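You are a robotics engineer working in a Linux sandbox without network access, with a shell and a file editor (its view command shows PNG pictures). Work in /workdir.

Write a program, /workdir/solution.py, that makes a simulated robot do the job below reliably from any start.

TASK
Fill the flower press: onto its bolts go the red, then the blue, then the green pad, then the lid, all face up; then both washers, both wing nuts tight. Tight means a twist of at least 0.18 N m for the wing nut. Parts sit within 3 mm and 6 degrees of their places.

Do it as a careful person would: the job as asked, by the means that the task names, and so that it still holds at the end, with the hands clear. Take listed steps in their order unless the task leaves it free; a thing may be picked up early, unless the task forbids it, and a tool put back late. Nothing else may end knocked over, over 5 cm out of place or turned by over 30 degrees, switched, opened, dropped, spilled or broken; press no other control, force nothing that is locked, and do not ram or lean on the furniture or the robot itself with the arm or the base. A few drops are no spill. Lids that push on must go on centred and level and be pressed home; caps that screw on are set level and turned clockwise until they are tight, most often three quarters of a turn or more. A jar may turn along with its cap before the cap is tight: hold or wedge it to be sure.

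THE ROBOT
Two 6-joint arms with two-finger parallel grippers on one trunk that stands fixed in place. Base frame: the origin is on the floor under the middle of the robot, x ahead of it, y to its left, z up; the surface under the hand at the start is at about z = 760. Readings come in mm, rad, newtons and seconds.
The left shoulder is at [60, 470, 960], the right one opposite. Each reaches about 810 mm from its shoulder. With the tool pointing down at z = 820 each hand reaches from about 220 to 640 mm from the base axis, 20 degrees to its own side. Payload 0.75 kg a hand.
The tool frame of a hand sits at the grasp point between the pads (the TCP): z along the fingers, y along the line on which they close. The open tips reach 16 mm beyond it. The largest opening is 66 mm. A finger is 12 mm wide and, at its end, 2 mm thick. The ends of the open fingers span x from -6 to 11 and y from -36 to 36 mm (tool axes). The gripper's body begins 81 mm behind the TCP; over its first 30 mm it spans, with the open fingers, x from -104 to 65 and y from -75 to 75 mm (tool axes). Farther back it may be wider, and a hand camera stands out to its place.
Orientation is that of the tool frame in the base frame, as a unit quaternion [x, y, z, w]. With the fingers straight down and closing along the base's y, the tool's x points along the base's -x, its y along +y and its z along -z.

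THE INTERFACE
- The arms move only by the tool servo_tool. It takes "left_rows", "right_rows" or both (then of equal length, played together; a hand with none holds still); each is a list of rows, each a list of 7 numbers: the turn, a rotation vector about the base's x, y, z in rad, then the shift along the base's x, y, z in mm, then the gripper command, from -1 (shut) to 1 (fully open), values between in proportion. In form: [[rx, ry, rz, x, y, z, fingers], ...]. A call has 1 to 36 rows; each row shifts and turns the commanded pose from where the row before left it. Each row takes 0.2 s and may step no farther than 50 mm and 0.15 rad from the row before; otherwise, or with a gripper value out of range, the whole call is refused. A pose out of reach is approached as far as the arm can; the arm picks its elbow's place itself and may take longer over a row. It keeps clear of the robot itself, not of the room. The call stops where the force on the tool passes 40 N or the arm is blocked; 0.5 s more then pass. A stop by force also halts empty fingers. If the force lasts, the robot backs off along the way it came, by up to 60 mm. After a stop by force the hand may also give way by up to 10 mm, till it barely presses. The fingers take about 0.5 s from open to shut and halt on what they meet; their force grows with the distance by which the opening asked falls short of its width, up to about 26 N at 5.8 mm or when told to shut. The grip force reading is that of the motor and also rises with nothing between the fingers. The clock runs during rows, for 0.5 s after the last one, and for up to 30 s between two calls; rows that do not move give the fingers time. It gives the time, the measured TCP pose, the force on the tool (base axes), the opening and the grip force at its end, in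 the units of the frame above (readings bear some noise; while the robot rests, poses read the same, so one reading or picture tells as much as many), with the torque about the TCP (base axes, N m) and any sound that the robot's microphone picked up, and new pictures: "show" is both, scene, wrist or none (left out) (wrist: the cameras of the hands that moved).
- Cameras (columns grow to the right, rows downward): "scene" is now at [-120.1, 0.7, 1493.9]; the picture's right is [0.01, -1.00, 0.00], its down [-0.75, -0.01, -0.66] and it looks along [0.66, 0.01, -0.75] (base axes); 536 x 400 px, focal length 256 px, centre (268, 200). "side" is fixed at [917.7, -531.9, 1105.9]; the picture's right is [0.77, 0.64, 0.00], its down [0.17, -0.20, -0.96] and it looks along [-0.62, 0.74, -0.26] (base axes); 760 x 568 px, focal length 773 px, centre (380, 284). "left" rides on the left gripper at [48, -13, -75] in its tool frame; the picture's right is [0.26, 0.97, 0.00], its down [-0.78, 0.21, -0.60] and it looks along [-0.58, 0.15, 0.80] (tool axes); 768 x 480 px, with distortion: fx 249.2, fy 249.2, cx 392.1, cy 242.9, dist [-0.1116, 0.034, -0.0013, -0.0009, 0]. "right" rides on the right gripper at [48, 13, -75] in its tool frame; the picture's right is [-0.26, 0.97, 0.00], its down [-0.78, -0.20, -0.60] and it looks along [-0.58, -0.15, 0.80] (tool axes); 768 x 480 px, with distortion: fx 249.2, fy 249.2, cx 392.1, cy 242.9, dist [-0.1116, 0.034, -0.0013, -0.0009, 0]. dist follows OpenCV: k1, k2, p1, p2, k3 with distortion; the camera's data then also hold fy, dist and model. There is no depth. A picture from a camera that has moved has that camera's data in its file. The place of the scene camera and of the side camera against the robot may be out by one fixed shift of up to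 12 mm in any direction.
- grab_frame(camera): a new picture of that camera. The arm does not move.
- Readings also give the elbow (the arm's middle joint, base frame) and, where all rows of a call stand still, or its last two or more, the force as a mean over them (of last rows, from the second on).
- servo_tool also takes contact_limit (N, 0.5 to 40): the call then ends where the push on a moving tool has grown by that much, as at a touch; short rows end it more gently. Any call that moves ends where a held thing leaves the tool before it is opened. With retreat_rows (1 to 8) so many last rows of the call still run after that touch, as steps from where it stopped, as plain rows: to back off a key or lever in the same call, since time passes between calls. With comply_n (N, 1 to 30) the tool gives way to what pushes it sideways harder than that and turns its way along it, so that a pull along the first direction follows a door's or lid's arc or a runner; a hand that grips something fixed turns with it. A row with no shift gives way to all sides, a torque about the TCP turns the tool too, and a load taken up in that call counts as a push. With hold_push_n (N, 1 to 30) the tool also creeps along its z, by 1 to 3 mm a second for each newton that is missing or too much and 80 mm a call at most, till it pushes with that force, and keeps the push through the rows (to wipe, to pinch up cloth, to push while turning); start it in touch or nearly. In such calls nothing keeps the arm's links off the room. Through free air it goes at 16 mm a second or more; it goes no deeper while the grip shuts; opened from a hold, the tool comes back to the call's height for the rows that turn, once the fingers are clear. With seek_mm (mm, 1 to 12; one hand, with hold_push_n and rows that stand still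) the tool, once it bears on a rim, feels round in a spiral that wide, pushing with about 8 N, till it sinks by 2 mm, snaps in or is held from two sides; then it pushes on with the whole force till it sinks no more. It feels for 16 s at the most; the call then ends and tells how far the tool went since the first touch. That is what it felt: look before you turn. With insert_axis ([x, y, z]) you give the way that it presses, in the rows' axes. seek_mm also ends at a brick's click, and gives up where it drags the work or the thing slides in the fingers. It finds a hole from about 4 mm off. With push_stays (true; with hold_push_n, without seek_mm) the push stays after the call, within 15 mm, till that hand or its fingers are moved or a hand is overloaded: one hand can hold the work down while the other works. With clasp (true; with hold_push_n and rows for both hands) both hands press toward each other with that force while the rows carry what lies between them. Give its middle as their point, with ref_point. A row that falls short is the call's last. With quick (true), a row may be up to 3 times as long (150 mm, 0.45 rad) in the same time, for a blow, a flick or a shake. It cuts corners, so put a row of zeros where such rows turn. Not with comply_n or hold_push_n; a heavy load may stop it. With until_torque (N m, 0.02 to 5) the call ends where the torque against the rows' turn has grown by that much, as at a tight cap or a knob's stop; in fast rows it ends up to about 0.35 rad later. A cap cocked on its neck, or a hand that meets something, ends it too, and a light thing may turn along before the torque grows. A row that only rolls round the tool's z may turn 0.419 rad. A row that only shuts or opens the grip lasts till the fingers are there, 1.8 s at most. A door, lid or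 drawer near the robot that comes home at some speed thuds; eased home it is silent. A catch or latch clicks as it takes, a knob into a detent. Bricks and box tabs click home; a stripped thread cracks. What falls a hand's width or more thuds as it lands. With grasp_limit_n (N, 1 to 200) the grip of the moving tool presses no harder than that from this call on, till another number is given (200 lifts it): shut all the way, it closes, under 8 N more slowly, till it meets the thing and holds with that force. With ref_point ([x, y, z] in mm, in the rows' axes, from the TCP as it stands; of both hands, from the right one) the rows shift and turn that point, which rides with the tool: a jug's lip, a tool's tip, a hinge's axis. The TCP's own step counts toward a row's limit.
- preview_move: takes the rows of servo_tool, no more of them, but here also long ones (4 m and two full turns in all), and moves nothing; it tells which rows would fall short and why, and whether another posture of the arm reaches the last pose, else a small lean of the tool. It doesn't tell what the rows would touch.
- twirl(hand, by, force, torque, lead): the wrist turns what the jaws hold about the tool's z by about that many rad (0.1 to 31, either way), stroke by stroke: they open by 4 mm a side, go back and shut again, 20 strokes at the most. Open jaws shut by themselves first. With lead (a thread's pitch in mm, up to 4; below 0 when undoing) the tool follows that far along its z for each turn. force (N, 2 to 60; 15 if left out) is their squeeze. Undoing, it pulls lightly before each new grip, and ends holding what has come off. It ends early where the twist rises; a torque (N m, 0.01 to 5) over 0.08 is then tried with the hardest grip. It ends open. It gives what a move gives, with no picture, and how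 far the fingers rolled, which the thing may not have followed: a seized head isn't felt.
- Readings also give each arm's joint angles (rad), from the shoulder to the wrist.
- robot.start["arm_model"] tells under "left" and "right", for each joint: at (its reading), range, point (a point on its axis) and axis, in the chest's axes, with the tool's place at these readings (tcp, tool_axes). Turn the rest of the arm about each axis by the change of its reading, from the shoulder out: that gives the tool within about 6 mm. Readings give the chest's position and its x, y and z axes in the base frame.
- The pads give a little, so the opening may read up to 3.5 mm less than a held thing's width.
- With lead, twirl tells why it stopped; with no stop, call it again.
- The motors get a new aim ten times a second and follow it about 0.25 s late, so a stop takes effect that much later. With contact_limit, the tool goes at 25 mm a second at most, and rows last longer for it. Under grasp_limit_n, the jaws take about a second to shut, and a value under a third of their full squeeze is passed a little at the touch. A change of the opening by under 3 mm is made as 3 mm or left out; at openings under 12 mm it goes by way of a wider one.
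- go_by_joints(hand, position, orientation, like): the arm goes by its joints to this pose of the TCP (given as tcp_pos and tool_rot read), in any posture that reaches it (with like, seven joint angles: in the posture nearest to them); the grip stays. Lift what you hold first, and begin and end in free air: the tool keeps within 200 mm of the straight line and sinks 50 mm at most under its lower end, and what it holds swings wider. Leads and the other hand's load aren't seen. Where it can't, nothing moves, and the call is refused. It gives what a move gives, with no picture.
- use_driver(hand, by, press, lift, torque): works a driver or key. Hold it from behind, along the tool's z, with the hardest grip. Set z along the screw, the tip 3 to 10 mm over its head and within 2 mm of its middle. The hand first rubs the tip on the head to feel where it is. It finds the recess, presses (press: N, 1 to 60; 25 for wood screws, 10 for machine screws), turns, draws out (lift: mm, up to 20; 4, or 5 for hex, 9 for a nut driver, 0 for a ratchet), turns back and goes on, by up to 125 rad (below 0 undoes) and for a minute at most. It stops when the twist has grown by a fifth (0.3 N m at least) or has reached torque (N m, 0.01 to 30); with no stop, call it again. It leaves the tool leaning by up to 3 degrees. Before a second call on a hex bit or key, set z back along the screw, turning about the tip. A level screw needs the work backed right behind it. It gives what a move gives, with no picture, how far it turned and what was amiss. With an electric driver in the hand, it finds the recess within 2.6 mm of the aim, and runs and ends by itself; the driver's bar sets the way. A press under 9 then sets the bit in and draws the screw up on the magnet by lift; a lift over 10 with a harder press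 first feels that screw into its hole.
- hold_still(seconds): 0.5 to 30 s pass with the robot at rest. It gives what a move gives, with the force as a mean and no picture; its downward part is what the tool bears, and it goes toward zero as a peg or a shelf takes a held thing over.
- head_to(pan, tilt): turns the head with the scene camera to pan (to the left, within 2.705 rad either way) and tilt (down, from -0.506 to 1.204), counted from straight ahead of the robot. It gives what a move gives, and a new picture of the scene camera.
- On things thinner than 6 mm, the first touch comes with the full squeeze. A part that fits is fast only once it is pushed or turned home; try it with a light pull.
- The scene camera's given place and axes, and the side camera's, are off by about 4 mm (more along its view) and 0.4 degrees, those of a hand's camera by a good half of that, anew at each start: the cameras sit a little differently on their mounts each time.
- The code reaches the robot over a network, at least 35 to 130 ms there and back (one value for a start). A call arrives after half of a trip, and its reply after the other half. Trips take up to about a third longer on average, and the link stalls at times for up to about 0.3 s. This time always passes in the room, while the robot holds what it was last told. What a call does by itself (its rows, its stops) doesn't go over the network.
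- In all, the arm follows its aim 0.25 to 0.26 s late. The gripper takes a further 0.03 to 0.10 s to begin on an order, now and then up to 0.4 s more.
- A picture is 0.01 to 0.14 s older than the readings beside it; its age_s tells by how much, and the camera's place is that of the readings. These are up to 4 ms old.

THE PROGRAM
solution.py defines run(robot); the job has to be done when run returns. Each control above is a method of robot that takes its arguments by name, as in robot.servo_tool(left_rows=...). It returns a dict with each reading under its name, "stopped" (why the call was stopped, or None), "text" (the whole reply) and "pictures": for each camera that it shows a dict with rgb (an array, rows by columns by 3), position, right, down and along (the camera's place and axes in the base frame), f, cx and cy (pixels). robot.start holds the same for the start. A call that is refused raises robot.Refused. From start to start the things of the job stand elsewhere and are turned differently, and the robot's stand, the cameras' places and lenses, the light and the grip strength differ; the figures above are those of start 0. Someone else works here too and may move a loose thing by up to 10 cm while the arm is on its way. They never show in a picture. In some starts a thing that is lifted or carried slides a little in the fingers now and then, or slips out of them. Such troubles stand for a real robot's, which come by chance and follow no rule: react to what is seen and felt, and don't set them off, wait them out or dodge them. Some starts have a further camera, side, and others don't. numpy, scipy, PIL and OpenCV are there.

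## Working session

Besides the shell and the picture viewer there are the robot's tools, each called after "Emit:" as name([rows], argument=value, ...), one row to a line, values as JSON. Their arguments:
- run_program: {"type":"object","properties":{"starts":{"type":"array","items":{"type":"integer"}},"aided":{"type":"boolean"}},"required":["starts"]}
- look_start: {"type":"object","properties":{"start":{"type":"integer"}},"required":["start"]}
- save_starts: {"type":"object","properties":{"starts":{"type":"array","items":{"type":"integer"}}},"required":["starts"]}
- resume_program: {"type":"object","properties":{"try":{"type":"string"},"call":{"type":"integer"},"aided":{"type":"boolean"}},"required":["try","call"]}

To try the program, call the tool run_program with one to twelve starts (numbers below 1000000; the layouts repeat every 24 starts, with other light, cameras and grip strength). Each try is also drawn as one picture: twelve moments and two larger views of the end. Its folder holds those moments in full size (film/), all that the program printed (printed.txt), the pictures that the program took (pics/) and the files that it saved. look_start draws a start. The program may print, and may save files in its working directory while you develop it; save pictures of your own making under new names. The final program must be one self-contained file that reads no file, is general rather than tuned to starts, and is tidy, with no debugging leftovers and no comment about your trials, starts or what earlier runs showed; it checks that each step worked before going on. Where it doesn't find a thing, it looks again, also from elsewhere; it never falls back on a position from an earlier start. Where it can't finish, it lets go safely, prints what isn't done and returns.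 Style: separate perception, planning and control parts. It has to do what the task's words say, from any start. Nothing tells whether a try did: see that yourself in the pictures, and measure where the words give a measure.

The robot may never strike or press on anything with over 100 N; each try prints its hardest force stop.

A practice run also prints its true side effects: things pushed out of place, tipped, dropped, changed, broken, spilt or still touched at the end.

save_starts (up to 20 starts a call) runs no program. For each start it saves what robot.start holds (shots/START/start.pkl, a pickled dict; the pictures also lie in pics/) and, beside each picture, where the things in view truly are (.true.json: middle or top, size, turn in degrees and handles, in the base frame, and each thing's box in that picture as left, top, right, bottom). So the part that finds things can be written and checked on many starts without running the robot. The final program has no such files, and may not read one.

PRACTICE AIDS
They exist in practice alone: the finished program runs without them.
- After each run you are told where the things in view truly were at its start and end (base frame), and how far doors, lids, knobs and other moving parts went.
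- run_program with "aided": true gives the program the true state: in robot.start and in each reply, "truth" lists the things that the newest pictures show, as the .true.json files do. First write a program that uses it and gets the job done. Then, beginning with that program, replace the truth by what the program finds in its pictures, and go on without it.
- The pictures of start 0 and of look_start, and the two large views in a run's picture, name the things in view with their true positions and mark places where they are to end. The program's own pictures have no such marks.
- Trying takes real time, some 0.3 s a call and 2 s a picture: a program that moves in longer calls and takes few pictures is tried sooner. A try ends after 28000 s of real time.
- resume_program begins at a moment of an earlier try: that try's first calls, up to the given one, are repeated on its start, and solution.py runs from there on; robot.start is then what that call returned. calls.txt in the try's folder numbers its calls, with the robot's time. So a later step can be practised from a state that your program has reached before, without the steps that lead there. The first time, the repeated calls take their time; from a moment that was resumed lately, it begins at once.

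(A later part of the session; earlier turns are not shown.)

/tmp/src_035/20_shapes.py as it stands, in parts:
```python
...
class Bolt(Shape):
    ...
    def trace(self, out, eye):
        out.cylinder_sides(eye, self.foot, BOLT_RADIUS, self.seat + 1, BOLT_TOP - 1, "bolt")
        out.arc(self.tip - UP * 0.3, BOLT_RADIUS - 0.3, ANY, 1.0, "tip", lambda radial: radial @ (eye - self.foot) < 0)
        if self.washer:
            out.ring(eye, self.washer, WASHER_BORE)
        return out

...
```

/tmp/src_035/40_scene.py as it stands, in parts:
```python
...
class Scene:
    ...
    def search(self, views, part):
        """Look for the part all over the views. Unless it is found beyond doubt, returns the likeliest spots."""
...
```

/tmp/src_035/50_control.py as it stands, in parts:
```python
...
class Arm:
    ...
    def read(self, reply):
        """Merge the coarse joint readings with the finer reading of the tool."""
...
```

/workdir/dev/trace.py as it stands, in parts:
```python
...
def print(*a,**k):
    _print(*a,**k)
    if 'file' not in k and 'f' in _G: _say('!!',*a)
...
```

```bash
cd /workdir && cat src/30_pictures.py; cat /tmp/c1.py /tmp/c2.py; cat dev/core.py
```

```text
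# ======================================================================================
# Perception 2: pictures
# ======================================================================================

class HandCamera:
    """The lens of a hand's camera, its place on the tool, and what the fingers hide from it."""

    def __init__(self, start, side):
        self.side, picture = side, start["pictures"][side]
        self.rows, self.columns = picture["rgb"].shape[:2]
        self.focal = np.array([picture["f"], picture["fy"]])
        self.centre = np.array([picture["cx"], picture["cy"]]) - 0.5
        self.distortion = picture["dist"][:4]
        axes = Rotation.from_matrix(np.array([picture["right"], picture["down"], picture["along"]]).T)
        tool = pose(start[side + "_tcp_pos"], Rotation.from_quat(start[side + "_tool_rot"]).as_matrix())
        self.mount = invert(tool) @ pose(picture["position"], axes.as_matrix())

    def project(self, points):
        x, y = (points[:, :2] / np.maximum(points[:, 2:], 1.0)).T
        k1, k2, p1, p2 = self.distortion
        r = x * x + y * y
        gain = 1 + k1 * r + k2 * r * r
        bent = np.stack([x * gain + 2 * p1 * x * y + p2 * (r + 2 * x * x),
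                         y * gain + p1 * (r + 2 * y * y) + 2 * p2 * x * y], 1)
        return np.clip(bent * self.focal + self.centre, -5000, 5000)

    def clear_pixels(self, opening):
        """Mask of the pixels that look past the fingers."""
        mask = np.zeros((self.rows, self.columns), np.uint8)
        mask[3:-3, 3:-3] = 1
        if opening is None:
            return mask.astype(bool)
        swollen = FINGER_CUTS + np.outer([1, 2, 3, 3], [0, 1, -1, 1]) + [0.7, 0, 0, 0]
        cuts = np.concatenate([np.linspace(a, b, 6) for a, b in zip(swollen, swollen[1:])])
        for side, i in itertools.product((-1, 1), range(len(cuts) - 1)):
            corners = apply(invert(self.mount), finger_corners(cuts[i:i + 2], opening, side))
            points = np.concatenate([corners * share + corner * (1 - share) for corner in corners for share in (0.25, 0.5)])
            points = points[np.hypot(points[:, 0], points[:, 1]) < 3 * points[:, 2]]
            if len(points) > 2:
                cv2.fillConvexPoly(mask, cv2.convexHull(self.project(points).round().astype(np.int32)), 0)
        return mask.astype(bool)

    def sees(self, place, points, clear, blockers):
        """Which points it sees from the pose `place`, through the clear pixels and past the (shape, pose) pairs."""
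        ahead = apply(invert(place), points)
        column, row = self.project(ahead).round().astype(int).T
        seen = (ahead[:, 2] > 25) & clear[np.clip(row, 0, self.rows - 1), np.clip(column, 0, self.columns - 1)]
        for shape, T in blockers:
            back = invert(T)
            eye, local = apply(back, place[:3, 3]), apply(back, points)
            near = seen & (np.linalg.norm(np.cross(unit(local - eye), eye), axis=1) < shape.size)
            if near.any():
                seen[near] = ~shape.hides(eye, local[near])
        return seen


def sample(image, pixels, interpolation=cv2.INTER_LINEAR):
    grid = np.asarray(pixels, np.float32)
    values = cv2.remap(image, grid if grid.ndim == 3 else grid[:, None], None, interpolation,
                       borderMode=cv2.BORDER_REPLICATE)
    return values if grid.ndim == 3 else values[:, 0]


# Hue and its spread in degrees; least saturation, brightness and product of the two.
COLOURS = {"red": (2, 7, 0.45, 0.5, 0), "blue": (222, 12, 0.45, 0.5, 0), "green": (139, 18, 0.2, 0.45, 0),
           "wood": (31, 5, 0.3, 0.42, 0.22), "sprig": (50, 6, 0.42, 0.4, 0), "brass": (47, 9, 0.56, 0.3, 0)}


def likeness(colour, rgb):
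    """How well (0 to 1) pixels match a colour; the table's white is (1, 1, 1)."""
    hue, saturation, value = cv2.cvtColor(rgb.reshape(1, -1, 3).astype(np.float32), cv2.COLOR_RGB2HSV)[0].T
    if colour in ("steel", "paper"):
        match = ramp(saturation, 0.32, 0.2)
    else:
        middle, width, least_saturation, least_value, least_chroma = COLOURS[colour]
        match = (ramp(np.abs(wrap(hue - middle, 360)), width + 4, width) * ramp(saturation - least_saturation, -0.08, 0)
                 * ramp(value - least_value, -0.1, 0) * ramp(saturation * value - least_chroma, -0.04, 0))
    return match.reshape(rgb.shape[:-1])


def crowded(edges):
    """Which points have another edge so close beside them that the picture can't tell the two apart."""
    i, j = cKDTree(edges.pixel).query_pairs(6.0, output_type="ndarray").T
    beside = (np.abs(((edges.pixel[i] - edges.pixel[j]) * edges.across[i]).sum(1)) < 2.5) \
        & (np.abs((edges.along[i] * edges.along[j]).sum(1)) > 0.93) \
        & (np.linalg.norm(np.cross(edges.point[i] - edges.point[j], unit(edges.tangent[i])), axis=1) > 2)
    return np.isin(np.arange(len(edges.pixel)), [i[beside], j[beside]])


class View:
    """One picture of a hand's camera. `pose` is the best guess of where the camera was,
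    and `in_the_way` holds shape and pose of the other hand and of what this one carried."""

    def __init__(self, raw, camera, q, opening, in_the_way=()):
        self.raw, self.camera, self.side, self.q, self.pose = raw, camera, camera.side, q, None
        self.clear, self.in_the_way = camera.clear_pixels(opening), list(in_the_way)
        shown = self.rgb[self.clear][::7]
        pale = shown[np.argsort(shown.min(1))[-len(shown) // 4:]]
        self.white = np.median(pale, 0)
        self.grain = max(float(np.median(np.linalg.norm(np.diff(self.tones, axis=1), axis=2)[self.clear[:, 1:]])), 1.0)

    @functools.lru_cache(maxsize=4)
    def _smoothed(self):
        rgb = cv2.GaussianBlur(self.raw.astype(np.float32), (0, 0), 0.6)
        return rgb, cv2.cvtColor(rgb, cv2.COLOR_RGB2YCrCb) * np.float32([1, 1.4, 1.4])

    @property
    def rgb(self):
        return self._smoothed()[0]

    @property
    def tones(self):
        return self._smoothed()[1]

    @property
    def eye(self):
        return self.pose[:3, 3]

    def pixels(self, points):
        return self.camera.project(apply(invert(self.pose), points))

    def sees(self, points, blockers=()):
        return self.camera.sees(self.pose, points, self.clear, blockers)

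    def colour_share(self, shape, T, blockers=()):
        """How much of the shape's face has its colour. What is seen at a flat angle shines and doesn't count."""
        points = apply(T, shape.face)
        points = points[self.sees(points, blockers) & (unit(self.eye - points)[:, 2] > 0.5)]
        if len(points) < 6:
            return 0.5
        return float(likeness(shape.colour, sample(self.rgb, self.pixels(points)) / self.white).mean())

    def print_share(self, slab, T, blockers):
        """How much of a slab's top shows its print, or None if the top isn't well in view."""
        points = apply(T, slab.field)
        seen = self.sees(points, blockers) & (unit(self.eye - points) @ T[:3, 2] > 0.3)
        if seen.mean() < 0.6:
            return None
        return float(likeness(slab.print_colour, sample(self.rgb, self.pixels(points[seen])) / self.white).mean())

    def expected_edges(self, shape, T, blockers=()):
        """The shape's outline at pose T, with its pixels and how they move across the edge as T is nudged."""
        edges = shape.outline(apply(invert(T), self.eye))
        edges.select(self.sees(apply(T, edges.point), blockers))
        points = apply(T, edges.point)
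        edges.pixel = self.pixels(points)
        slope = np.stack([self.pixels(points + 0.01 * axis) - edges.pixel for axis in np.eye(3)], 2) / 0.01
        along, out = (np.einsum("nij,nj->ni", slope, v @ T[:3, :3].T) for v in (edges.tangent, edges.outward))
        edges.along = unit(along)
        across = edges.along[:, ::-1] * [1, -1]
        edges.across = across * np.where((across * out).sum(1) < 0, -1, 1)[:, None]
        edges.weight = edges.weight * np.minimum(np.linalg.norm(along, axis=1) / 3, 1)
        edges.weight *= np.where(crowded(edges), np.where(np.isin(edges.part, ("crease", "hole")), 0.0, 0.5), 1.0)
        shift = np.einsum("nij,ni->nj", slope, edges.across)
        edges.jacobian = np.hstack([shift, np.cross(points - T[:3, 3], shift)])
        return edges

    def nearest_edges(self, edges, reach):
        """For each expected edge point: how many pixels outward the picture has an edge, and how clear it is (0 to 1)."""
        steps = np.arange(-reach - 1.5, reach + 1.51, 0.25)
        middle = edges.pixel[:, None] + steps[None, :, None] * edges.across[:, None]
        lanes = [sample(self.tones, middle + side * edges.along[:, None], cv2.INTER_CUBIC) for side in (-0.7, 0, 0.7)]
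        profile = sum(lanes) / 3
        rise = (profile[:, 4:] - profile[:, :-4])[:, 4:-4]
        strength = np.linalg.norm(rise, axis=2) * (edges.polarity[:, None] * rise[..., 0] >= 0)
        sideways = np.linalg.norm(lanes[2] - lanes[0], axis=2)[:, 6:-6] / 1.4
        clearness = strength ** 2 / (strength ** 2 + 4 * sideways ** 2 + (1.5 * self.grain) ** 2)
        peak = (strength[:, 1:-1] > strength[:, :-2]) & (strength[:, 1:-1] >= strength[:, 2:])
        merit = peak * (clearness * np.sqrt(strength) * np.exp(-0.5 * (steps[6:-6] / (0.6 * reach)) ** 2))[:, 1:-1]
        i, j = np.arange(len(merit)), merit.argmax(1) + 1
        before, at, after = strength[i, j - 1], strength[i, j], strength[i, j + 1]
        offset = steps[j + 6] + 0.25 * np.clip((before - after) / (2 * np.minimum(before - 2 * at + after, -1e-6)), -0.5, 0.5)
        inner, outer = profile[i, j, 0], profile[i, j + 12, 0]
        glare = 0.45 * (inner - outer) / (inner + outer + 1)        # the bright side of an edge spreads
        return offset - glare, clearness[i, j] * (merit.max(1) > 0)

    def plan(self, low, cells, cell, z):
        """The picture as a map (rows along x) of the surface at the height or heights z, and which cells it shows."""
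        x, y = np.meshgrid(low[0] + cell * np.arange(cells[0]), low[1] + cell * np.arange(cells[1]), indexing="ij")
        points = np.dstack([x, y, np.broadcast_to(z, x.shape)]).reshape(-1, 3)
        return sample(self.rgb, self.pixels(points).reshape(*x.shape, 2)), self.sees(points).reshape(x.shape)


class Sighting:
    """A shape fitted to the edges in one view; beforehand its pose is `guess`, with the given covariance."""

    PIXEL_NOISE, SWELL_NOISE = 0.35, 0.15

    def __init__(self, view, shape, start, guess, covariance, blockers=()):
        self.pose, self.support, self.amount = start, 0.0, 0.0
        prior = np.linalg.inv(covariance)
        for reach in (4, 3, 2, 1.5, 1.5):
            edges = view.expected_edges(shape, self.pose, blockers)
            if len(edges.point) < 8:
                self.support = self.amount = 0.0
                return
            offset, clearness = view.nearest_edges(edges, reach)
            weight = edges.weight * clearness / (1 + (offset / (0.35 * reach)) ** 2)
            self._edges, self._offset, self._weight = edges, offset, weight
            self._agreement = clearness * np.exp(-0.5 * (offset / 0.7) ** 2)
            self.in_camera = invert(view.pose) @ self.pose
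            rows, values = self.equations()
            self.pose = nudged(self.pose, np.linalg.solve(rows.T @ rows + prior,
                                                          rows.T @ values + prior @ step_between(self.pose, guess)))
        self.amount = float(self._edges.weight.sum())
        self.support = self.support_of()

    def support_of(self, *parts):
        """The share of the expected edges, or of some parts of them, that the picture bears out."""
        weight = self._edges.weight * (np.isin(self._edges.part, parts) if parts else 1.0)
        return float(weight @ self._agreement / (weight.sum() + 0.5))

    def equations(self):
        """Six equations of unit noise for the step from the fitted pose to the true one."""
        weight = self._weight / self.PIXEL_NOISE ** 2
        table = np.column_stack([np.ones(len(weight)), self._edges.jacobian, self._offset]) * np.sqrt(weight)[:, None]
        reduced = np.linalg.qr(np.vstack([table, np.eye(1, 8) / self.SWELL_NOISE]), mode="r")
        return reduced[1:7, 1:7], reduced[1:7, 7]

    def neighbours(self, covariance):
        """Poses whose outlines lie a few pixels off this one, in the directions that the covariance allows."""
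        root = np.linalg.cholesky(covariance)
        _, effects, directions = np.linalg.svd(self._edges.jacobian @ root / np.sqrt(len(self._offset)), False)
        return [nudged(self.pose, root @ direction * sign * min(2.5 / effect, 2))
                for effect, direction in zip(effects, directions) if effect > 0.5 for sign in (-1, 1)]


def best_sighting(view, shape, guesses, covariance, blockers=()):
    """Fits from each guess, then hops from the best fit to its neighbours for as long as that helps."""
    best, guess = max(((Sighting(view, shape, T, T, covariance, blockers), T) for T in guesses),
                      key=lambda pair: pair[0].support)
    for _ in range(3):
        if not 0.15 < best.support < 0.85:
            break
        hop = max([best] + [Sighting(view, shape, T, guess, covariance, blockers) for T in best.neighbours(covariance)],
                  key=lambda sighting: sighting.support)
        gain, best = hop.support - best.support, hop
        if gain < 0.02:
            break
    return best


def finger_sighting(camera, pictures):
    """The open fingers, which are what stays dark in all the pictures: first their silhouette, then their exact edges."""
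    shape, play = OpenFingers(), spread(3, 3, 0.006, 0.006)
    brightest = pictures.max(0)
    silhouette, mean = (View(rgb, camera, None, None) for rgb in (np.maximum(brightest, brightest.max() / 2), pictures.mean(0)))
    silhouette.pose = mean.pose = camera.mount
    shifts = itertools.product(range(-6, 7, 2), range(-6, 7, 2), range(-12, 13, 4))
    rough = best_sighting(silhouette, shape, [pose(camera.mount[:3, :3] @ shift) for shift in shifts], play)
    return Sighting(mean, shape, rough.pose, pose(rough.pose[:3, 3]), play)


def direction_field(tones, floor):
    """Per pixel the doubled direction of the colour gradient, of length about 1 on an edge and 0 off it."""
    gx, gy = (cv2.Sobel(tones, cv2.CV_32F, *order, scale=1 / 8) for order in ((0, 1), (1, 0)))
    xx, xy, yy = (gx * gx).sum(2), (gx * gy).sum(2), (gy * gy).sum(2)
    energy = xx + yy
    return np.stack([xx - yy, 2 * xy], 2) / (0.5 * (energy + cv2.dilate(energy, np.ones((3, 3)))) + floor ** 2)[..., None]


def seen_at(eye, points, z):
    """Where the sight lines down through the points meet the level plane at the height z."""
    rays = points - eye
    return eye + rays * (z - eye[2]) / np.minimum(rays[:, 2:], -1)


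def match_poses(view, shape, guesses, radius, count):
    """Slides each guess over its level plane by up to `radius`; returns the poses that match the view best."""
    centre = np.mean([apply(T, shape.middle) for T in guesses], 0)
    cell = max(np.linalg.norm(centre - view.eye) / view.camera.focal[0] * 0.9, shape.size / 70)
    half, slide = int(0.7 * shape.size / cell) + 3, int(radius / cell) + 1
    rgb, shown = view.plan(centre[:2] - (half + slide) * cell, [2 * (half + slide) + 1] * 2, cell, centre[2])
    field = direction_field(cv2.cvtColor(rgb, cv2.COLOR_RGB2YCrCb), 1.5 * view.grain)
    image = (np.dstack([field, likeness(shape.colour, rgb / view.white) - 0.6]) * shown[..., None]).astype(np.float32)

    def on_plane(points):
        return (seen_at(view.eye, points, centre[2]) - centre)[:, :2] / cell + half

    found = []
    for T in guesses:
        edges = shape.outline(apply(invert(T), view.eye))
        at = on_plane(apply(T, edges.point))
        dx, dy = (on_plane(apply(T, edges.point + edges.tangent)) - at).T
        length = np.hypot(dx, dy) + 1e-9
        weight = edges.weight / length / (edges.weight @ length)
        template = np.zeros((2 * half + 1, 2 * half + 1, 3), np.float32)
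        for places, values in ((at, np.stack([(dy * dy - dx * dx) * weight, -2 * dx * dy * weight, 0 * dx], 1)),
                               (on_plane(apply(T, shape.face)), [0, 0, 0.6 / len(shape.face)])):
            np.add.at(template, tuple(np.clip(places.round().astype(int), 0, 2 * half).T), values)
        score = cv2.matchTemplate(image, template, cv2.TM_CCORR)
        for _ in range(2):
            row, column = np.unravel_index(score.argmax(), score.shape)
            found.append((score[row, column], shifted(T, np.array([row - slide, column - slide, 0]) * cell)))
            cv2.circle(score, (int(column), int(row)), half // 3, -9, -1)
    best = []
    for score, T in sorted(found, key=lambda entry: -entry[0]):
        if score > 0.1 and len(best) < count and all(
                np.abs(apply(T, shape.face) - apply(other, shape.face)).max() > 3 + 0.04 * shape.size for other in best):
            best.append(T)
    return best


class Blot:
    """Where one view shows a slab's colour around a point. The floor beyond the table may have that colour too."""

    CELL, HALF = 2.5, 70

    def __init__(self, view, slab, point, on_table):
        self.eye, self.slab, self.low = view.eye, slab, point - np.array([1, 1, 0]) * self.HALF * self.CELL
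        rgb, shown = view.plan(self.low, [2 * self.HALF + 1] * 2, self.CELL, point[2])
        points = self.low + np.dstack([*np.indices(shown.shape), 0 * shown]) * self.CELL
        shown[shown] = on_table(seen_at(self.eye, points[shown], TABLE_Z))
        coloured = ndimage.binary_opening((likeness(slab.colour, rgb / view.white) > 0.4) & shown, np.ones((2, 2)))
        self.points = points[coloured][::coloured.sum() // 100 + 1]
        self._distance = np.where(shown, ndimage.distance_transform_edt(~coloured), 0.5) * self.CELL
        self._ends = np.array(list(itertools.product((-88, -70, 70, 88), (-23, 0, 23), (1, slab.height - 1))))

    def misfit(self, T):
        """How far the coloured sight lines pass by a slab at T, and how far its ends are from the colour."""
        back, half = invert(T), np.array([SLAB_LENGTH, SLAB_WIDTH, self.slab.height]) / 2
        eye = apply(back, self.eye)
        across = unit(np.cross((apply(back, self.points) - eye)[:, None], np.eye(3)))
        passing = (np.abs(across @ (eye - UP * half[2])) - np.abs(across) @ half).max(1, initial=0)
        cells = (seen_at(self.eye, apply(T, self._ends), self.low[2]) - self.low)[:, :2] / self.CELL
        return np.append(passing, ndimage.map_coordinates(self._distance, cells.T, order=1, mode="nearest"))


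def tumbled_poses(views, slab, point, on_table):
    """Poses at any tilt, on the table or up on the bolts, in which a slab would best account for its colour around a point."""
    blots = [Blot(view, slab, np.append(point[:2], TABLE_Z + 35), on_table) for view in views]
    if sum(len(blot.points) > 20 for blot in blots) < 2:
        return []
    centre, fits = np.median(np.vstack([blot.points for blot in blots]), 0), []
    most = np.array([150, 150, 45, np.pi, np.pi, np.pi])
    for yaw, roll in itertools.product(range(0, 180, 20), range(0, 180, 45)):
        start = pose(centre, slab.resting(yaw * DEG, roll * DEG)[:3, :3])
        fit = least_squares(lambda step: np.concatenate([blot.misfit(nudged(start, step)) for blot in blots]), np.zeros(6),
                            bounds=(-most, most), loss="cauchy", f_scale=5, x_scale=[20] * 3 + [0.3] * 3, ftol=1e-3, max_nfev=25)
        fits.append((fit.cost, nudged(start, fit.x)))
    best = []
    for _, T in sorted(fits, key=lambda fit: fit[0]):
        if all(cKDTree(apply(other, slab.hull)).query(apply(T, slab.hull))[0].max() > 5 for other in best):
            best.append(T)
    return best[:4] + [slab.turned_over(T) for T in best[:4]]

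exec(open('/workdir/dev/core.py').read())
ims=[]
for n in sys.argv[1:]:
    job,views,part,point,truth=case(n); s=job.scene; part.lose(point)
    m=s._best_match(views,part,point,25); print(n,m.support,ps(m.pose))
    for v in views:
        T=m.pose if m.support else pose(point)
        sg=best_sighting(v,part.shape,[T],VIEW_PLAY,s.blockers(v,part))
        ims.append(draw(v,[(part.shape,sg.pose,(255,0,0))],apply(T,part.shape.middle),50,300,'%.2f c%.2f n%d'%(sg.support,v.colour_share(part.shape,sg.pose),sg.amount)))
save('a.png',tile(ims,6))
exec(open('/workdir/dev/core.py').read())
for n in sys.argv[1:]:
    job,views,part,point,truth=case(n); s=job.scene; part.lose(point)
    if not part.shape.small and part is not s.press: print(n,[ps(T) for T in tumbled_poses(views,part.shape,point,s.on_table)[:2]])
    m=s._best_match(views,part,point,10+.4*part.shape.size); print('   ',n,'%.2f'%m.support,ps(m.pose))
import sys,time,glob,pickle; sys.path.insert(0,'/workdir/dev')
from rl import *
for _f in sorted(glob.glob('/workdir/src/*.py')): exec(compile(open(_f).read(),_f,'exec'))
np.set_printoptions(precision=2,suppress=True,linewidth=200)
cv2.setNumThreads(1)
class Fake:
    def __init__(s,d): s.start=d
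class Replay:
    def __init__(s,run):
        s.L=load(run,False); s.moving=run.startswith('011'); st=s.L[0][2]
        for p in st['pictures'].values(): dec(p)
        s.arms={h:Arm(Fake(st),h,None) for h in SIDES}; s.cams={h:HandCamera(st,h) for h in SIDES}
        s.est=Estimator({h:a.kin for h,a in s.arms.items()},s.cams)
        s.idx=[i for i,(n,k,d) in enumerate(s.L) if i and set(d['pictures'])&set(SIDES)]
    def fix(s,a,i,k):
        if i==k or not s.moving: return
        p=s.L[i][2]['pictures'][a.side]; C=pose(p['position'],Rotation.from_matrix(np.array([p['right'],p['down'],p['along']]).T).as_matrix())
        mv=step_between(a.kin.read_tool(a.q)@HandCamera(s.L[0][2],a.side).mount,C); w=1/np.array([.15]*3+[.001]*3)
        J=a.kin.jacobian(a.q,C[:3,3])*w[:,None]; a.q=a.q+.75*np.linalg.solve(J.T@J+np.eye(6)/.0015**2,J.T@(mv*w))
    def view(s,i):
        h=[h for h in SIDES if h in s.L[i][2]['pictures']][0]; k=i
        while h+'_tcp_pos' not in s.L[k][2]: k-=1
        a=s.arms[h]; a.read(s.L[k][2]); s.fix(a,i,k); v=View(dec(s.L[i][2]['pictures'][h])['rgb'],s.cams[h],a.q,a.opening); v.i=i; v.truth=s.L[i][2].get('truth'); s.est.begin(v); return v
def draw(v,items,at=None,w=None,out=320,text=None):
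    if at is None: k=1;o=np.zeros(2);im=v.rgb.clip(0,255).astype(np.uint8)
    else:
        u=v.pixels(np.array([at]))[0]; n=int(max(249*w/np.linalg.norm(at-v.eye),20)); k=out/n; o=u-(n-1)/2
        im=cv2.resize(cv2.getRectSubPix(v.rgb.clip(0,255).astype(np.uint8),(n,n),tuple(np.clip(u,-100,900).tolist())),(out,out),interpolation=cv2.INTER_CUBIC)
    for sh,T,col in items:
        for u in v.expected_edges(sh,T).pixel: cv2.circle(im,tuple((((u-o+.5)*k-.5)*16).round().astype(int).tolist()),10,col,-1,cv2.LINE_AA,4)
    if text: cv2.putText(im,text,(3,16),0,.5,(255,0,0),1,cv2.LINE_AA)
    return im
def calibrated(run):
    R=Replay(run); c,cov,R.poses=pickle.load(open('/workdir/dev/cal.pkl','rb'))[run]
    for h in SIDES: R.arms[h].kin.offsets,R.arms[h].kin.stand,R.cams[h].mount=c[h]
    R.est.cov=cov.copy(); return R
RUNS=['005_start0/']+[f'011_start{s}/' for s in (1,2,3,5,8,12,13,15,16,18,20,22)]
TN={'poppy pad':'red pad','cornflower pad':'blue pad','blotter pad':'green pad','flower press lid':'lid','flower press base':'press','thick washer':'washer','wing nut':'wing nut'}
def toest(sc,views):
    tr=[t for v in views for t in v.truth if t['name'] in TN]
    A=np.array([p.middle[:2] for p in (*sc.pads,sc.press)])@[1,1j]; B=np.array([[t for t in tr if TN[t['name']]==p.name][0]['centre'][:2] for p in (*sc.pads,sc.press)])@[1,1j]
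    r=np.vdot(A-A.mean(),B-B.mean()); r/=abs(r); o=B.mean()-r*A.mean(); return invert(level_pose(o.real,o.imag,0,np.angle(r))),tr
class _U(pickle.Unpickler):
    def find_class(s,m,n): return globals()[n] if m in('old','solution','__main__') else super().find_class(m,n)
    def persistent_load(s,i): return globals().get(i) if i!='x' else None
def case(n): return _U(open((glob.glob('/workdir/cases/%s_*'%n)+glob.glob('/workdir/runs/%s_start%s/case_%s_*'%tuple(n.split('_'))))[0],'rb')).load()
ps=lambda T:'None' if T is None else '(%.1f %.1f %.1f y%.1f t%.1f)'%(*T[:3,3],yaw_of(T)/DEG,tilt_of(T)/DEG)
```

```bash
cd /workdir && grep -n "class Nut" -A70 src/20_shapes.py; grep -n "support" src/20_shapes.py; cat dev/hard.py; cat dev/trace.py
```

```text
296:class Nut(Shape):
297-    """The wings spread along x."""
298-
299-    colour, size, height = "steel", 2 * WING[WING_TIP, 0], HUB_HEIGHT
300-    middle, waist, width = UP * 8.0, UP * WING[WING_TIP, 1], 2 * HUB_RADIUS
301-    face = np.array([(x * side, 0, z) for side in (-1, 1) for x, z in ((2, 4), (8, 6), (11, 10), (13, 14))], float)
302-    least_support, fair_support, sure_support = 0.33, 0.4, 0.48
303-    solids = [Cylinder(UP * 0, HUB_RADIUS, HUB_HEIGHT)] + [
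304-        Prism(np.insert(WING * [side, 1], 1, -WING_THICKNESS / 2, 1), Y_AXIS * WING_THICKNESS) for side in (-1, 1)]
305-
306-    def outline(self, eye):
307-        out = Outline()
308-        out.ring(eye, self.solids[0], HUB_BORE)
309-        for wing in self.solids[1:]:
310-            out.prism(eye, wing, 1.5, 1.0, "wing")
311-        out.done()
312-        return out.select(~self.hides(eye, out.point))
313-
314-    def rests(self):
315-        """It stands, lies on its hub with level wings or one wing down, or leans on both wings."""
316-        lying = np.array([(90, 0), (90, -15), (90, 15), (119, 0)]) * DEG
317-        return ([self.resting(yaw) for yaw in np.arange(0, 180, 7.5) * DEG]
318-                + [self.resting(yaw, *angles) for yaw in np.arange(0, 360, 10) * DEG for angles in lying])
319-
320-    def freedom(self, T):
321-        if T[2, 2] > 0.7:
322-            return spread(3, 0.15, 0.005, 0.1)
323-        roll = np.append(np.zeros(3), 0.15 * T[:3, 2])
324-        return spread(3, 0.3, 0.02, 0.1) + np.outer(roll, roll)
325-
326-
327-class Rack(Shape):
328-    """The drying board. Slabs lie on its battens at the `places`; the `bays` between them have room for small parts."""
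329-
330-    size = 410.0
331-    solids = [Prism.board(size, 136, 0, BOARD_Z - TABLE_Z)] + [
332-        Prism.board(8, 136, 0, RACK_Z - TABLE_Z, x) for x in (-159, -55, 55, 159)]
333-    places = np.array([(x, y, RACK_Z - TABLE_Z) for x in (-107, 107) for y in (-39, 39)])
334-    bays = np.array([(x, y, BOARD_Z - TABLE_Z) for x in (-107, 0, 107) for y in (-28, 0, 28)])
335-
336-    def outline(self, eye):
337-        out = Outline()
338-        out.prism(eye, self.solids[0], 6.0, 1.0, "side")
339-        return out.done()
340-
341-
342-class Stand(Shape):
343-    """The plate that carries the robot's arms, in the base frame."""
344-
345-    solids = [Prism.board(370, 1300, 0, 840)]
346-
347-
348-FULL_OPENING = 66.0
349-FINGERTIP = np.array([3.0, 0.0, 15.8])      # between the tips, in the tool's frame
350-# Cuts through a finger: place along the tool's z, half width, inner and outer side beyond the opening.
351-FINGER_CUTS = np.array([(FINGERTIP[2], 4.7, 0.1, 3), (-45, 23.3, 4.8, 21), (-55, 30, 5.5, 29), (-81, 26, 7, 40)])
352-
353-
354-def finger_corners(cuts, opening, side):
355-    return np.array([(FINGERTIP[0] + sx * half, side * (opening / 2 + y), z)
356-                     for z, half, inner, outer in cuts for sx in (-1, 1) for y in (inner, outer)])
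357-
358-
359-class OpenFingers(Shape):
360-    """The edges of the fingers' ends that their own camera sees, in the tool's frame."""
361-
362-    size = FULL_OPENING
363-    EDGES = np.array([[(8.89, 2.88, 13.48), (13.07, 11.08, -6.52), (1, 1, 0.5)],
364-                      [(7.6, -0.18, 14.98), (-0.2, -0.18, 14.98), (0, 0, 1)],
365-                      [(-1.71, -0.03, 13.48), (-15.91, 3.85, -26.52), (-1, -1, 0)]])
366-
147:    A picture has to bear out the share `least_support` of its edges. To find it anew takes `fair_support`
148:    in close views from all around, or `sure_support` in any views."""
151:    size, least_support, fair_support, sure_support = SLAB_LENGTH, 0.6, 0.69, 0.78
221:    size, least_support = 4 * BOLT_RADIUS, 0.4
251:    least_support, fair_support, sure_support = 0.45, 0.52, 0.6
285:    least_support, fair_support, sure_support = 0.5, 0.54, 0.7
302:    least_support, fair_support, sure_support = 0.33, 0.4, 0.48

_D={'rng':None,'done':[]}
def _rng(s):
    if _D['rng'] is None:
        g=_D['rng']=np.random.default_rng(int(abs(sum(s.robot.start['left_tcp_pos'])*10+s.robot.start['pictures']['left']['cx']*1000)))
        _D['flip']=[*s.scene.pads,s.scene.lid][g.integers(4)]
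    return _D['rng']
_pk0=Hands.pick
def _pk1(s,move):
    g=_rng(s); _pk0(s,move); p=move.part; a=move.arm
    if p.shape.small and p not in _D['done'] and (p in s.scene.washers or move.grips_for is hub_grips):
        _D['done'].append(p)
        if g.random()<.6:
            at=apply(s.scene.press.pose,[OUTWARD[a.side]*g.uniform(20,75),-g.uniform(42,55),0]); at[2]=TABLE_Z+45
            T=pose(at,hand_axes(azimuth_of(at-a.kin.shoulder),10*DEG))
            if a.kin.solve(T) is None: T=pose(at,hand_axes(azimuth_of(at-a.kin.shoulder),25*DEG))
            s.travel(a,shifted(T,UP*25)); a.send([a.aim]*8,[min(a.opening+16,66)]*4+[0]*4); _say('DROP',p.name,_ps(a.tool@a.load.hold))
            raise Setback('injected drop')
Hands.pick=_pk1
_st0=Job.stack
def _st1(s,slab):
    _rng(s.hands)
    if slab is _D['flip']:
        _D['flip']=None; s.hands.locate(slab); T=slab.pose; slab.pose=slab.shape.turned_over(T); m=s.planner.relay_slab(slab); _say('FLIP',m and m.cost)
        if m: s.hands.carry(m)
        else: slab.pose=T
    _st0(s,slab)
Job.stack=_st1
_sp0=Job.steps
def _sp1(s):
    L=list(_sp0(s)); return L[:-1]+[('again',functools.partial(s.fasten,'right'))]+L[-1:]
Job.steps=_sp1
_fa0=Job.fasten
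def _fa1(s,side):
    nut=s._nut_for(side); b=s.bolts[side]
    if side in _D:
        b.solids.pop(); s.hands.locate(s.press); s.scene.estimator.put(nut,s.press.pose@_D.pop(side),spread(1.5,.5,.02,.1))
    _fa0(s,side); _D[side]=_D['last']
_tn0=Hands.turn_nut
def _tn1(s,arm,nut,seat):
    r=_tn0(s,arm,nut,seat); _D['last']=invert(s.scene.press.pose)@nut.pose
    if not r and _rng(s).random()<.05: raise Setback('injected break')
    return r
Job.fasten=_fa1; Hands.turn_nut=_tn1

import time as _time
np.set_printoptions(precision=2,suppress=True,linewidth=200)
_G={'log':None,'t':0,'d':0}
def _ps(T):
    return 'None' if T is None else '(%.1f %.1f %.1f y%.1f t%.1f)'%(*T[:3,3],yaw_of(T)/DEG,tilt_of(T)/DEG)
def _say(*a): print('%4d %5.0f %s'%(_G['log'].n-1,_G['t'],' '*_G['d'])+' '.join(str(x) for x in a),flush=True,file=_G.get('f'))
def _tr(cls,name,before=None,after=None):
    f=getattr(cls,name)
    def g(s,*a,**k):
        if before: _say(name,before(s,*a,**k)); _G['d']+=1
        try: r=f(s,*a,**k)
        finally: _G['d']-=bool(before)
        if after:
            m=after(s,r,*a,**k)
            if m: _say(name,'->',m)
        return r
    setattr(cls,name,g)
_ln=lambda T:round(-np.arcsin(T[2,0]*.99999)/DEG)
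def _rd(s,r,reply): _G['t']=reply.get('clock',0)
_tr(Lookout,'_read',None,_rd)
_tr(Lookout,'survey',lambda s,v:v,lambda s,r,v:'\n'+'\n'.join('      %s %s %s'%(p.name,_ps(p.pose),p.sure) for p in s.scene.known())+'\n'+'\n'.join('      %s %s'%(a.kin.offsets/DEG,a.kin.stand) for a in s.arms.values()))
_tr(Lookout,'inspect',lambda s,p,pt:'%s %s'%(p.name,pt))
_tr(Scene,'_accept',None,lambda s,r,p,m,e:'%s %s %.2f %s'%(p.name,r,m.support,_ps(m.pose)))
_tr(Scene,'_follow',None,lambda s,r,v,p,sh,pl:s.bare_votes.any() and '%s %s %s'%(p.name,type(sh).__name__,r and '%.2f n%.0f d%s'%(r.support,r.amount,step_between(p.pose,r.pose)*[1,1,1,57,57,57])))
_tr(Estimator,'absorb',None,lambda s,r,p,*a:not r and _G['t']>150 and p.name+' REJECTED')
_tr(Scene,'held_pose',None,lambda s,r,v,sh,e:'None' if r[0] is None else '%s %s'%(step_between(e,r[0])*[1,1,1,57,57,57],r[1]))
_tr(Hands,'pick',lambda s,m:'%s %s %s %s c%.1f lean %d/%d goal %s'%(m.arm.side,m.part.name,_ps(m.part.pose),getattr(m.grips_for,'__name__','press'),m.cost,_ln(m.grip.tool),_ln(m.goal@invert(m.part.pose)@m.grip.tool),_ps(m.goal)))
_tr(Hands,'_lower_around',None,lambda s,r,a,g:'miss %s'%(a.miss(g.tool,FINGERTIP)*[1,1,1,57,57,57]))
_tr(Arm,'shut_on',None,lambda s,r,w:'%s %.1f'%(r,s.opening))
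_tr(Hands,'_touch_down',None,lambda s,r,a,t,*k:'landing %s miss %s F%s'%(r[:2],a.miss(t,a.load.hold[:3,3])*[1,1,1,57,57,57],a.force))
_tr(Hands,'depth_on',None,lambda s,r,*a:'%.1f'%r)
_tr(Arm,'reset_aim',None,lambda s,r:'%s %s'%(s.side,s.adrift))
_tr(View,'print_share',None,lambda s,r,sl,T,b:r is not None and '%s %.2f'%(sl.colour,r))
_tr(Hands,'let_go',lambda s,a,*k:_ps(a.tool@a.load.hold))
_tr(Hands,'_turn',None,lambda s,r,a,t,hub,*k:'%s wrist %.0f tq %.2f twist %.2f open %.1f z %.1f hub %.1f'%(r,a.wrist/DEG,a.torque[2],a.twist,a.opening,(a.tool@a.load.hold)[2,3],hub[2]))
_tr(Hands,'hold_press',None,lambda s,r,*a:_ps(s.scene.press.pose))
_print=print
def print(*a,**k):
    _print(*a,**k)
    if 'file' not in k and 'f' in _G: _say('!!',*a)
_persist=persist
def persist(robot,hands,name,step):
    _say('==',name,'cpu %.0f'%_time.process_time()); return _persist(robot,hands,name,step)
_run=run
def run(robot):
    _G['log']=robot if type(robot).__name__=='Playback' else _Log(robot)
    if _G['log'] is not robot: _G['f']=open('trace.txt','w')
    _run(_G['log']); _say('end cpu %.0f'%_time.process_time())
import pickle as _pickle
class _P(_pickle.Pickler):
    def persistent_id(s,o):
        if isinstance(o,type) and o.__module__==Job.__module__ and globals().get(o.__name__) is o: return o.__name__
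        return 'x' if type(o).__name__ in('_Log','Playback','method','count') else None
_ji0=Job.__init__
def _ji1(s,r): _G['job']=s; _G['cases']=0; _ji0(s,r)
Job.__init__=_ji1
_id0=Scene.identify
def _id1(s,views,part,point):
    if 'f' in _G and _G['cases']<22 and _G['log'].n>75:
        _G['cases']+=1
        try: _P(open('case_%d_%s.pkl'%(_G['log'].n-1,part.name[:3]),'wb')).dump((_G['job'],views,part,point,None))
        except Exception as e: _say('pickle',repr(e))
    return _id0(s,views,part,point)
Scene.identify=_id1
```

```bash
cd /workdir && export OMP_NUM_THREADS=1 OPENBLAS_NUM_THREADS=1 && python3 /tmp/c1.py 036_110_523 036_110_514 035_111_833 036_115_364; grep -n "wing nut\|inspect\|!!" runs/036_start110/trace.txt | tail -60 | cut -c1-150
```

```text
036_110_523 0.3732976052725212 (532.3 -17.6 760.1 y39.4 t0.1)
036_110_514 0.0 None
035_111_833 0.41303968952498 (496.3 221.2 760.0 y0.4 t0.0)
036_115_364 0.40770518505442144 (495.5 41.3 771.0 y116.1 t95.0)
360:1107  2610 _accept -> wing nut False 0.23 (465.5 -57.3 819.4 y-151.8 t90.3)
361:1107  2610 _accept -> wing nut False 0.24 (460.5 -47.0 819.5 y-176.0 t90.3)
362:1107  2610 inspect wing nut [397.  99. 767.]
363:1117  2662 _accept -> wing nut False 0.32 (399.2 98.9 767.4 y147.9 t86.8)
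364:1154  2741 _accept -> wing nut False 0.23 (775.0 -82.6 760.0 y11.5 t0.0)
365:1154  2741 _accept -> wing nut False 0.26 (333.4 -94.2 762.0 y0.0 t16.5)
366:1154  2741 _accept -> wing nut False 0.00 None
367:1154  2741 _accept -> wing nut False 0.33 (534.5 -15.5 770.1 y2.2 t119.1)
368:1154  2741 _accept -> wing nut False 0.29 (429.5 -94.8 759.5 y149.5 t16.3)
369:1154  2741 inspect wing nut [760. -81. 767.]
370:1163  2787 _accept -> wing nut False 0.00 None
371:1163  2787 inspect wing nut [343. -93. 767.]
372:1172  2808 _accept -> wing nut False 0.26 (320.7 -90.5 762.0 y179.4 t15.5)
373:1172  2808 inspect wing nut [ 508. -309.  767.]
374:1181  2842 _accept -> wing nut False 0.00 None
375:1219  2914 _accept -> wing nut False 0.32 (533.8 -31.7 766.2 y-154.5 t90.4)
376:1219  2914 _accept -> wing nut False 0.26 (510.7 -327.6 770.1 y-126.6 t118.8)
377:1219  2914 _accept -> wing nut False 0.27 (312.0 -88.1 762.8 y-2.2 t39.5)
378:1219  2914 _accept -> wing nut False 0.31 (401.0 89.9 760.0 y49.7 t0.0)
379:1219  2914 _accept -> wing nut False 0.31 (694.0 147.0 766.4 y168.3 t90.0)
380:1219  2914 inspect wing nut [529. -18. 767.]
381:1228  2960 _accept -> wing nut False 0.37 (538.3 -14.1 766.3 y-89.1 t90.8)
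382:1228  2960 inspect wing nut [ 508. -312.  767.]
384:1238  2983 _accept -> wing nut False 0.26 (514.9 -327.0 770.1 y-115.0 t119.7)
385:1238  2983 inspect wing nut [331. -96. 767.]
386:1247  3003 _accept -> wing nut False 0.26 (337.0 -94.5 760.0 y-0.6 t0.0)
387:1247  3003 !! Setback in 'tighten the right wing nut': the wing nut is not in sight
388:1247  3003 inspect wing nut [331. -96. 767.]
389:1256  3032 _accept -> wing nut False 0.30 (340.7 -89.7 759.7 y0.4 t16.4)
390:1256  3032 _accept -> wing nut False 0.32 (400.5 98.8 760.3 y114.4 t19.2)
391:1256  3032 _accept -> wing nut False 0.30 (452.1 -102.3 768.1 y-159.1 t76.9)
392:1256  3032 _accept -> wing nut False 0.34 (408.6 -62.6 762.8 y86.8 t8.0)
393:1256  3032 _accept -> wing nut False 0.00 None
394:1256  3032 _accept -> wing nut False 0.00 None
395:1256  3032 inspect wing nut [397.  99. 767.]
396:1266  3084 _accept -> wing nut False 0.34 (417.0 106.6 770.2 y19.4 t74.0)
397:1303  3161 _accept -> wing nut False 0.23 (771.1 -94.0 770.2 y-138.8 t119.0)
398:1303  3161 _accept -> wing nut False 0.00 None
399:1303  3161 _accept -> wing nut False 0.28 (350.4 -95.0 767.1 y-44.2 t77.2)
400:1303  3161 _accept -> wing nut False 0.27 (771.7 277.0 760.0 y156.0 t0.0)
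401:1303  3161 _accept -> wing nut False 0.31 (537.4 -20.2 770.2 y-106.8 t118.7)
402:1303  3161 inspect wing nut [751. -84. 767.]
403:1312  3204 _accept -> wing nut False 0.21 (746.9 -86.8 760.0 y10.6 t0.1)
404:1312  3204 inspect wing nut [ 508. -309.  767.]
405:1321  3224 _accept -> wing nut False 0.27 (517.1 -323.9 766.5 y-109.2 t90.2)
406:1321  3224 inspect wing nut [343. -93. 767.]
407:1330  3244 _accept -> wing nut False 0.27 (352.2 -89.7 759.9 y0.3 t14.6)
408:1368  3324 _accept -> wing nut False 0.28 (533.4 -29.7 770.1 y-149.3 t118.8)
409:1368  3324 _accept -> wing nut False 0.22 (508.7 -307.2 766.5 y-7.5 t90.1)
410:1368  3324 _accept -> wing nut False 0.28 (310.6 -94.7 762.0 y4.7 t31.5)
411:1368  3324 _accept -> wing nut False 0.27 (400.5 97.7 762.1 y50.9 t3.7)
412:1368  3324 _accept -> wing nut False 0.33 (694.1 146.8 766.4 y168.7 t89.8)
413:1368  3324 inspect wing nut [529. -18. 767.]
414:1377  3369 _accept -> wing nut False 0.38 (532.1 -17.6 760.0 y40.9 t0.0)
415:1377  3369 inspect wing nut [ 508. -312.  767.]
416:1386  3390 _accept -> wing nut False 0.00 None
417:1386  3390 inspect wing nut [328. -96. 767.]
418:1395  3411 _accept -> wing nut False 0.27 (346.0 -91.0 762.9 y-179.5 t15.0)
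419:1395  3411 !! Setback in 'tighten the right wing nut': the wing nut is not in sight
420:1396  3430 !! Not done: tighten the right wing nut; tighten the left wing nut; again; slide the press back to its place
```

View /workdir/viz/a.png

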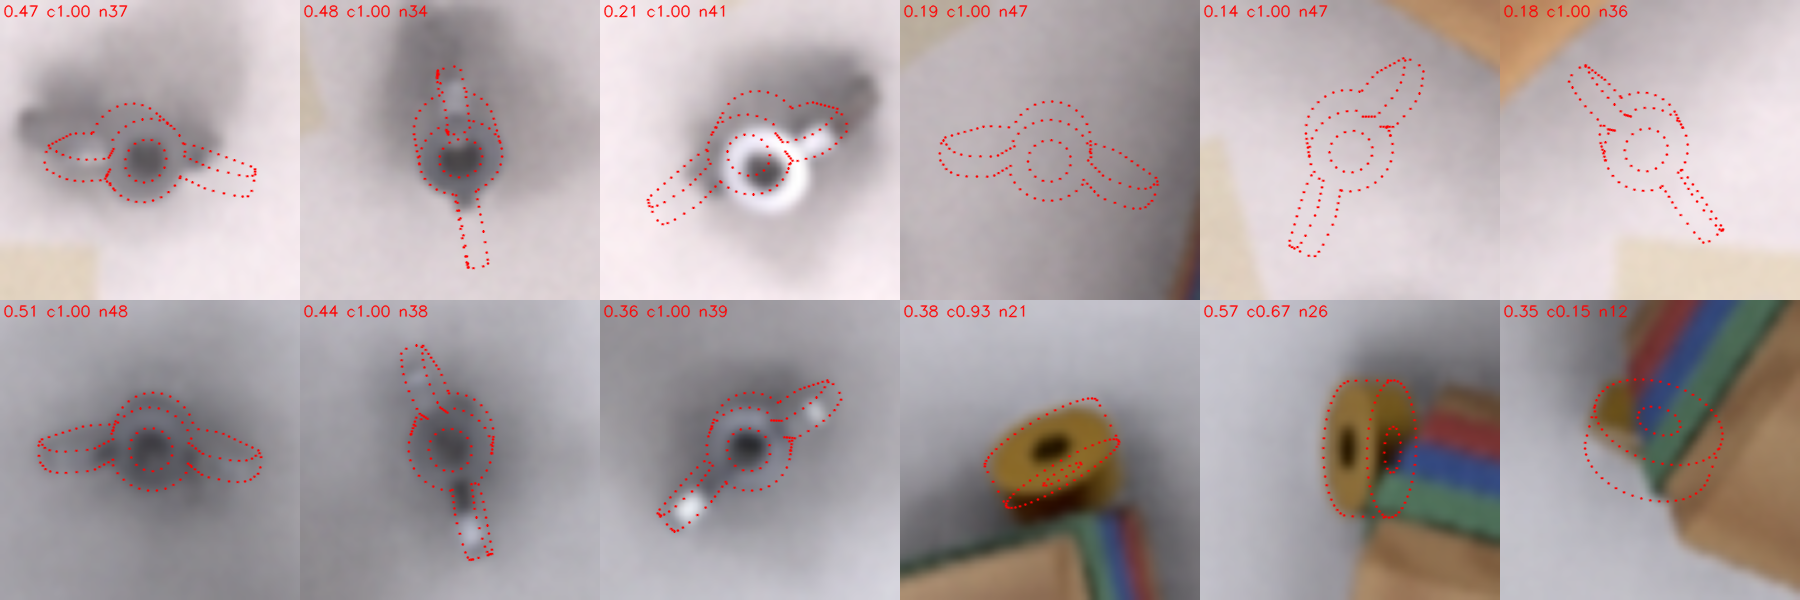

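```bash
cd /workdir && cat > /tmp/s1.py <<'E'
import glob,re,numpy as np
np.set_printoptions(precision=2,suppress=True,linewidth=200)
A={'insp':[],'p55':[],'p20':[],'p35':[]}
for f in sorted(glob.glob('runs/03[0-6]_*/trace.txt')):
    L=open(f).read().split('\n')
    for i,l in enumerate(L):
        if 'inspect wing nut' in l:
            for m in L[i+1:i+3]:
                g=re.search(r'_accept -> wing nut (\w+) ([\d.]+) .*t([\d.]+)\)',m)
                if g:
                    if g[1]=='True': A['insp'].append((float(g[2]),float(g[3])))
                    break
        if re.search(r'pick \w+ wing nut',l):
            t=float(re.search(r' t([\d.]+)\)',l)[1]); k=0
            for m in L[i+1:i+5]:
                g=re.search(r'_follow -> wing nut Nut (\S+)',m)
                if g and k<3: A[('p55','p20','p35')[k]].append((0 if g[1]=='None' else float(g[1]),t)); k+=1
for k,v in A.items():
    v=np.array(v)
    for nm,s in (('stand',v[:,1]<20),('lie',v[:,1]>=20)):
        if s.any(): print(k,nm,s.sum(),'zero',(v[s,0]==0).sum(),np.percentile(v[s,0][v[s,0]>0],[0,5,10,25,50,75]) if (v[s,0]>0).any() else '')
E
python3 /tmp/s1.py; ls runs/03[456]*/case_*_win.pkl | wc -l; ls cases | wc -l; df -h . | tail -1
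```

```text
insp stand 74 zero 0 [0.41 0.5  0.51 0.54 0.59 0.61]
insp lie 52 zero 0 [0.43 0.45 0.47 0.5  0.54 0.55]
p55 stand 77 zero 0 [0.41 0.5  0.53 0.59 0.63 0.66]
p55 lie 97 zero 2 [0.41 0.44 0.47 0.52 0.56 0.61]
p20 stand 77 zero 0 [0.46 0.5  0.52 0.55 0.58 0.65]
p20 lie 97 zero 5 [0.44 0.47 0.49 0.53 0.57 0.63]
p35 lie 5 zero 4 [0.39 0.39 0.39 0.39 0.39 0.39]
88
36
/dev/vda        252G   13G   69G  16% /
```

```bash
cd /workdir && sed -n 143,200p src/20_shapes.py; sed -n 276,295p src/20_shapes.py; cat dev/ed.py; cat dev/build.sh
```

```text
class Shape:
    """`solids` fill it, `middle` is where to look, and `face` holds points that show its `colour`.
    A picture has to bear out the share `least_support` of its edges. To find it anew takes `fair_support`
    in close views from all around, or `sure_support` in any views."""

    solids, middle, face, colour = (), None, None, None
    size, least_support, fair_support, sure_support = SLAB_LENGTH, 0.6, 0.69, 0.78

    @property
    def small(self):
        return self.size < SLAB_WIDTH

    @property
    def least_amount(self):
        """How many edge points have to be in view to go by."""
        return min(self.size / 4, 30)

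    @property
    def hull(self):
        return np.vstack([solid.hull for solid in self.solids])

    def skin(self):
        return np.vstack([shell(solid) for solid in self.solids])

    def hides(self, eye, points):
        return np.any([solid.hides(eye, points) for solid in self.solids], 0)

    def gap(self, points):
        return np.min([solid.gap(points) for solid in self.solids], 0)

    def resting(self, yaw, tip=0.0, roll=0.0):
        """Its pose on the plane z = 0 with its middle over the origin: rolled about its axis, tipped over, turned."""
        R = turn(UP * yaw) @ turn(X_AXIS * tip) @ turn(UP * roll)
        return pose(-np.append(R[:2] @ self.middle, (self.hull @ R[2]).min()), R)

    def rests(self):
        """The ways in which it can lie on a level surface."""
        return [self.resting(yaw) for yaw in np.arange(0, 180, 3) * DEG]

    def freedom(self, T):
        """Covariance of a pose that was matched as resting at T."""
        return spread(3, 0.15, 0.002, 0.1)


class Slab(Shape):
    """A pad, with a paper window in a coloured frame, or the wooden lid with its painted sprig.
    Only on the top do more than `least_print` of the points in `field` show the `print_colour`."""

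    def __init__(self, colour):
        self.colour, self.paper = colour, colour != "wood"
        self.height, self.print_colour, self.least_print = (PAD_HEIGHT, "paper", 0.3) if self.paper else (LID_HEIGHT, "sprig", 0.04)
        self.solids = [Prism.board(SLAB_LENGTH, SLAB_WIDTH, 0, self.height)]
        self.middle = UP * self.height
        along = (-84, -78, -72, 72, 78, 84) if self.paper else np.linspace(-84, 84, 15)
        self.face = np.array([(x, y, self.height) for x in along for y in (-19, -11, 11, 19)])
                bolt.trace(out, eye)
        return out.done()


class Washer(Shape):
    colour, size, height = "brass", 2 * WASHER_RADIUS, WASHER_HEIGHT
    solids = [Cylinder(UP * 0, WASHER_RADIUS, WASHER_HEIGHT)]
    middle, waist, width = UP * WASHER_HEIGHT, UP * WASHER_HEIGHT / 2, 2 * WASHER_RADIUS
    face = waist + circle(12) * (WASHER_RADIUS + WASHER_BORE) / 2
    least_support, fair_support, sure_support = 0.5, 0.54, 0.7

    def outline(self, eye):
        out = Outline()
        out.ring(eye, self.solids[0], WASHER_BORE)
        return out.done()

    def rests(self):
        return [np.eye(4)] + [self.resting(yaw, np.pi / 2) for yaw in np.arange(0, 180, 15) * DEG]


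def sub(f,a,b):
    import glob
    f=glob.glob('/workdir/src/%s*'%f)[0] if '/' not in f else f
    s=open(f).read(); assert s.count(a)==1,(f,s.count(a),a); open(f,'w').write(s.replace(a,b))
def redef(f,name,new):
    "replace a whole def or class"
    import glob,ast
    f=glob.glob('/workdir/src/%s*'%f)[0]; s=open(f).read(); L=s.split('\n')
    cls,_,fn=name.rpartition('.'); t=ast.parse(s)
    if cls: t=[n for n in t.body if getattr(n,'name',0)==cls][0]
    ns=[n for n in ast.walk(t) if isinstance(n,(ast.FunctionDef,ast.ClassDef)) and n.name==fn]; assert len(ns)==1,(name,len(ns)); n=ns[0]
    a=min([n.lineno]+[d.lineno for d in n.decorator_list])-1
    if new.strip(): L[a:n.end_lineno]=new.strip('\n').split('\n')
    else: L[a:n.end_lineno+1]=[]
    open(f,'w').write('\n'.join(L))
#!/bin/bash
cd /workdir; cat src/*.py > solution.py
if [ "$1" != clean ]; then cat dev/logwrap.py dev/trace.py $1 >> solution.py; fi
python3 -m pyflakes solution.py 2>/dev/null; python3 -c "import solution" && wc solution.py; rm -rf __pycache__
```

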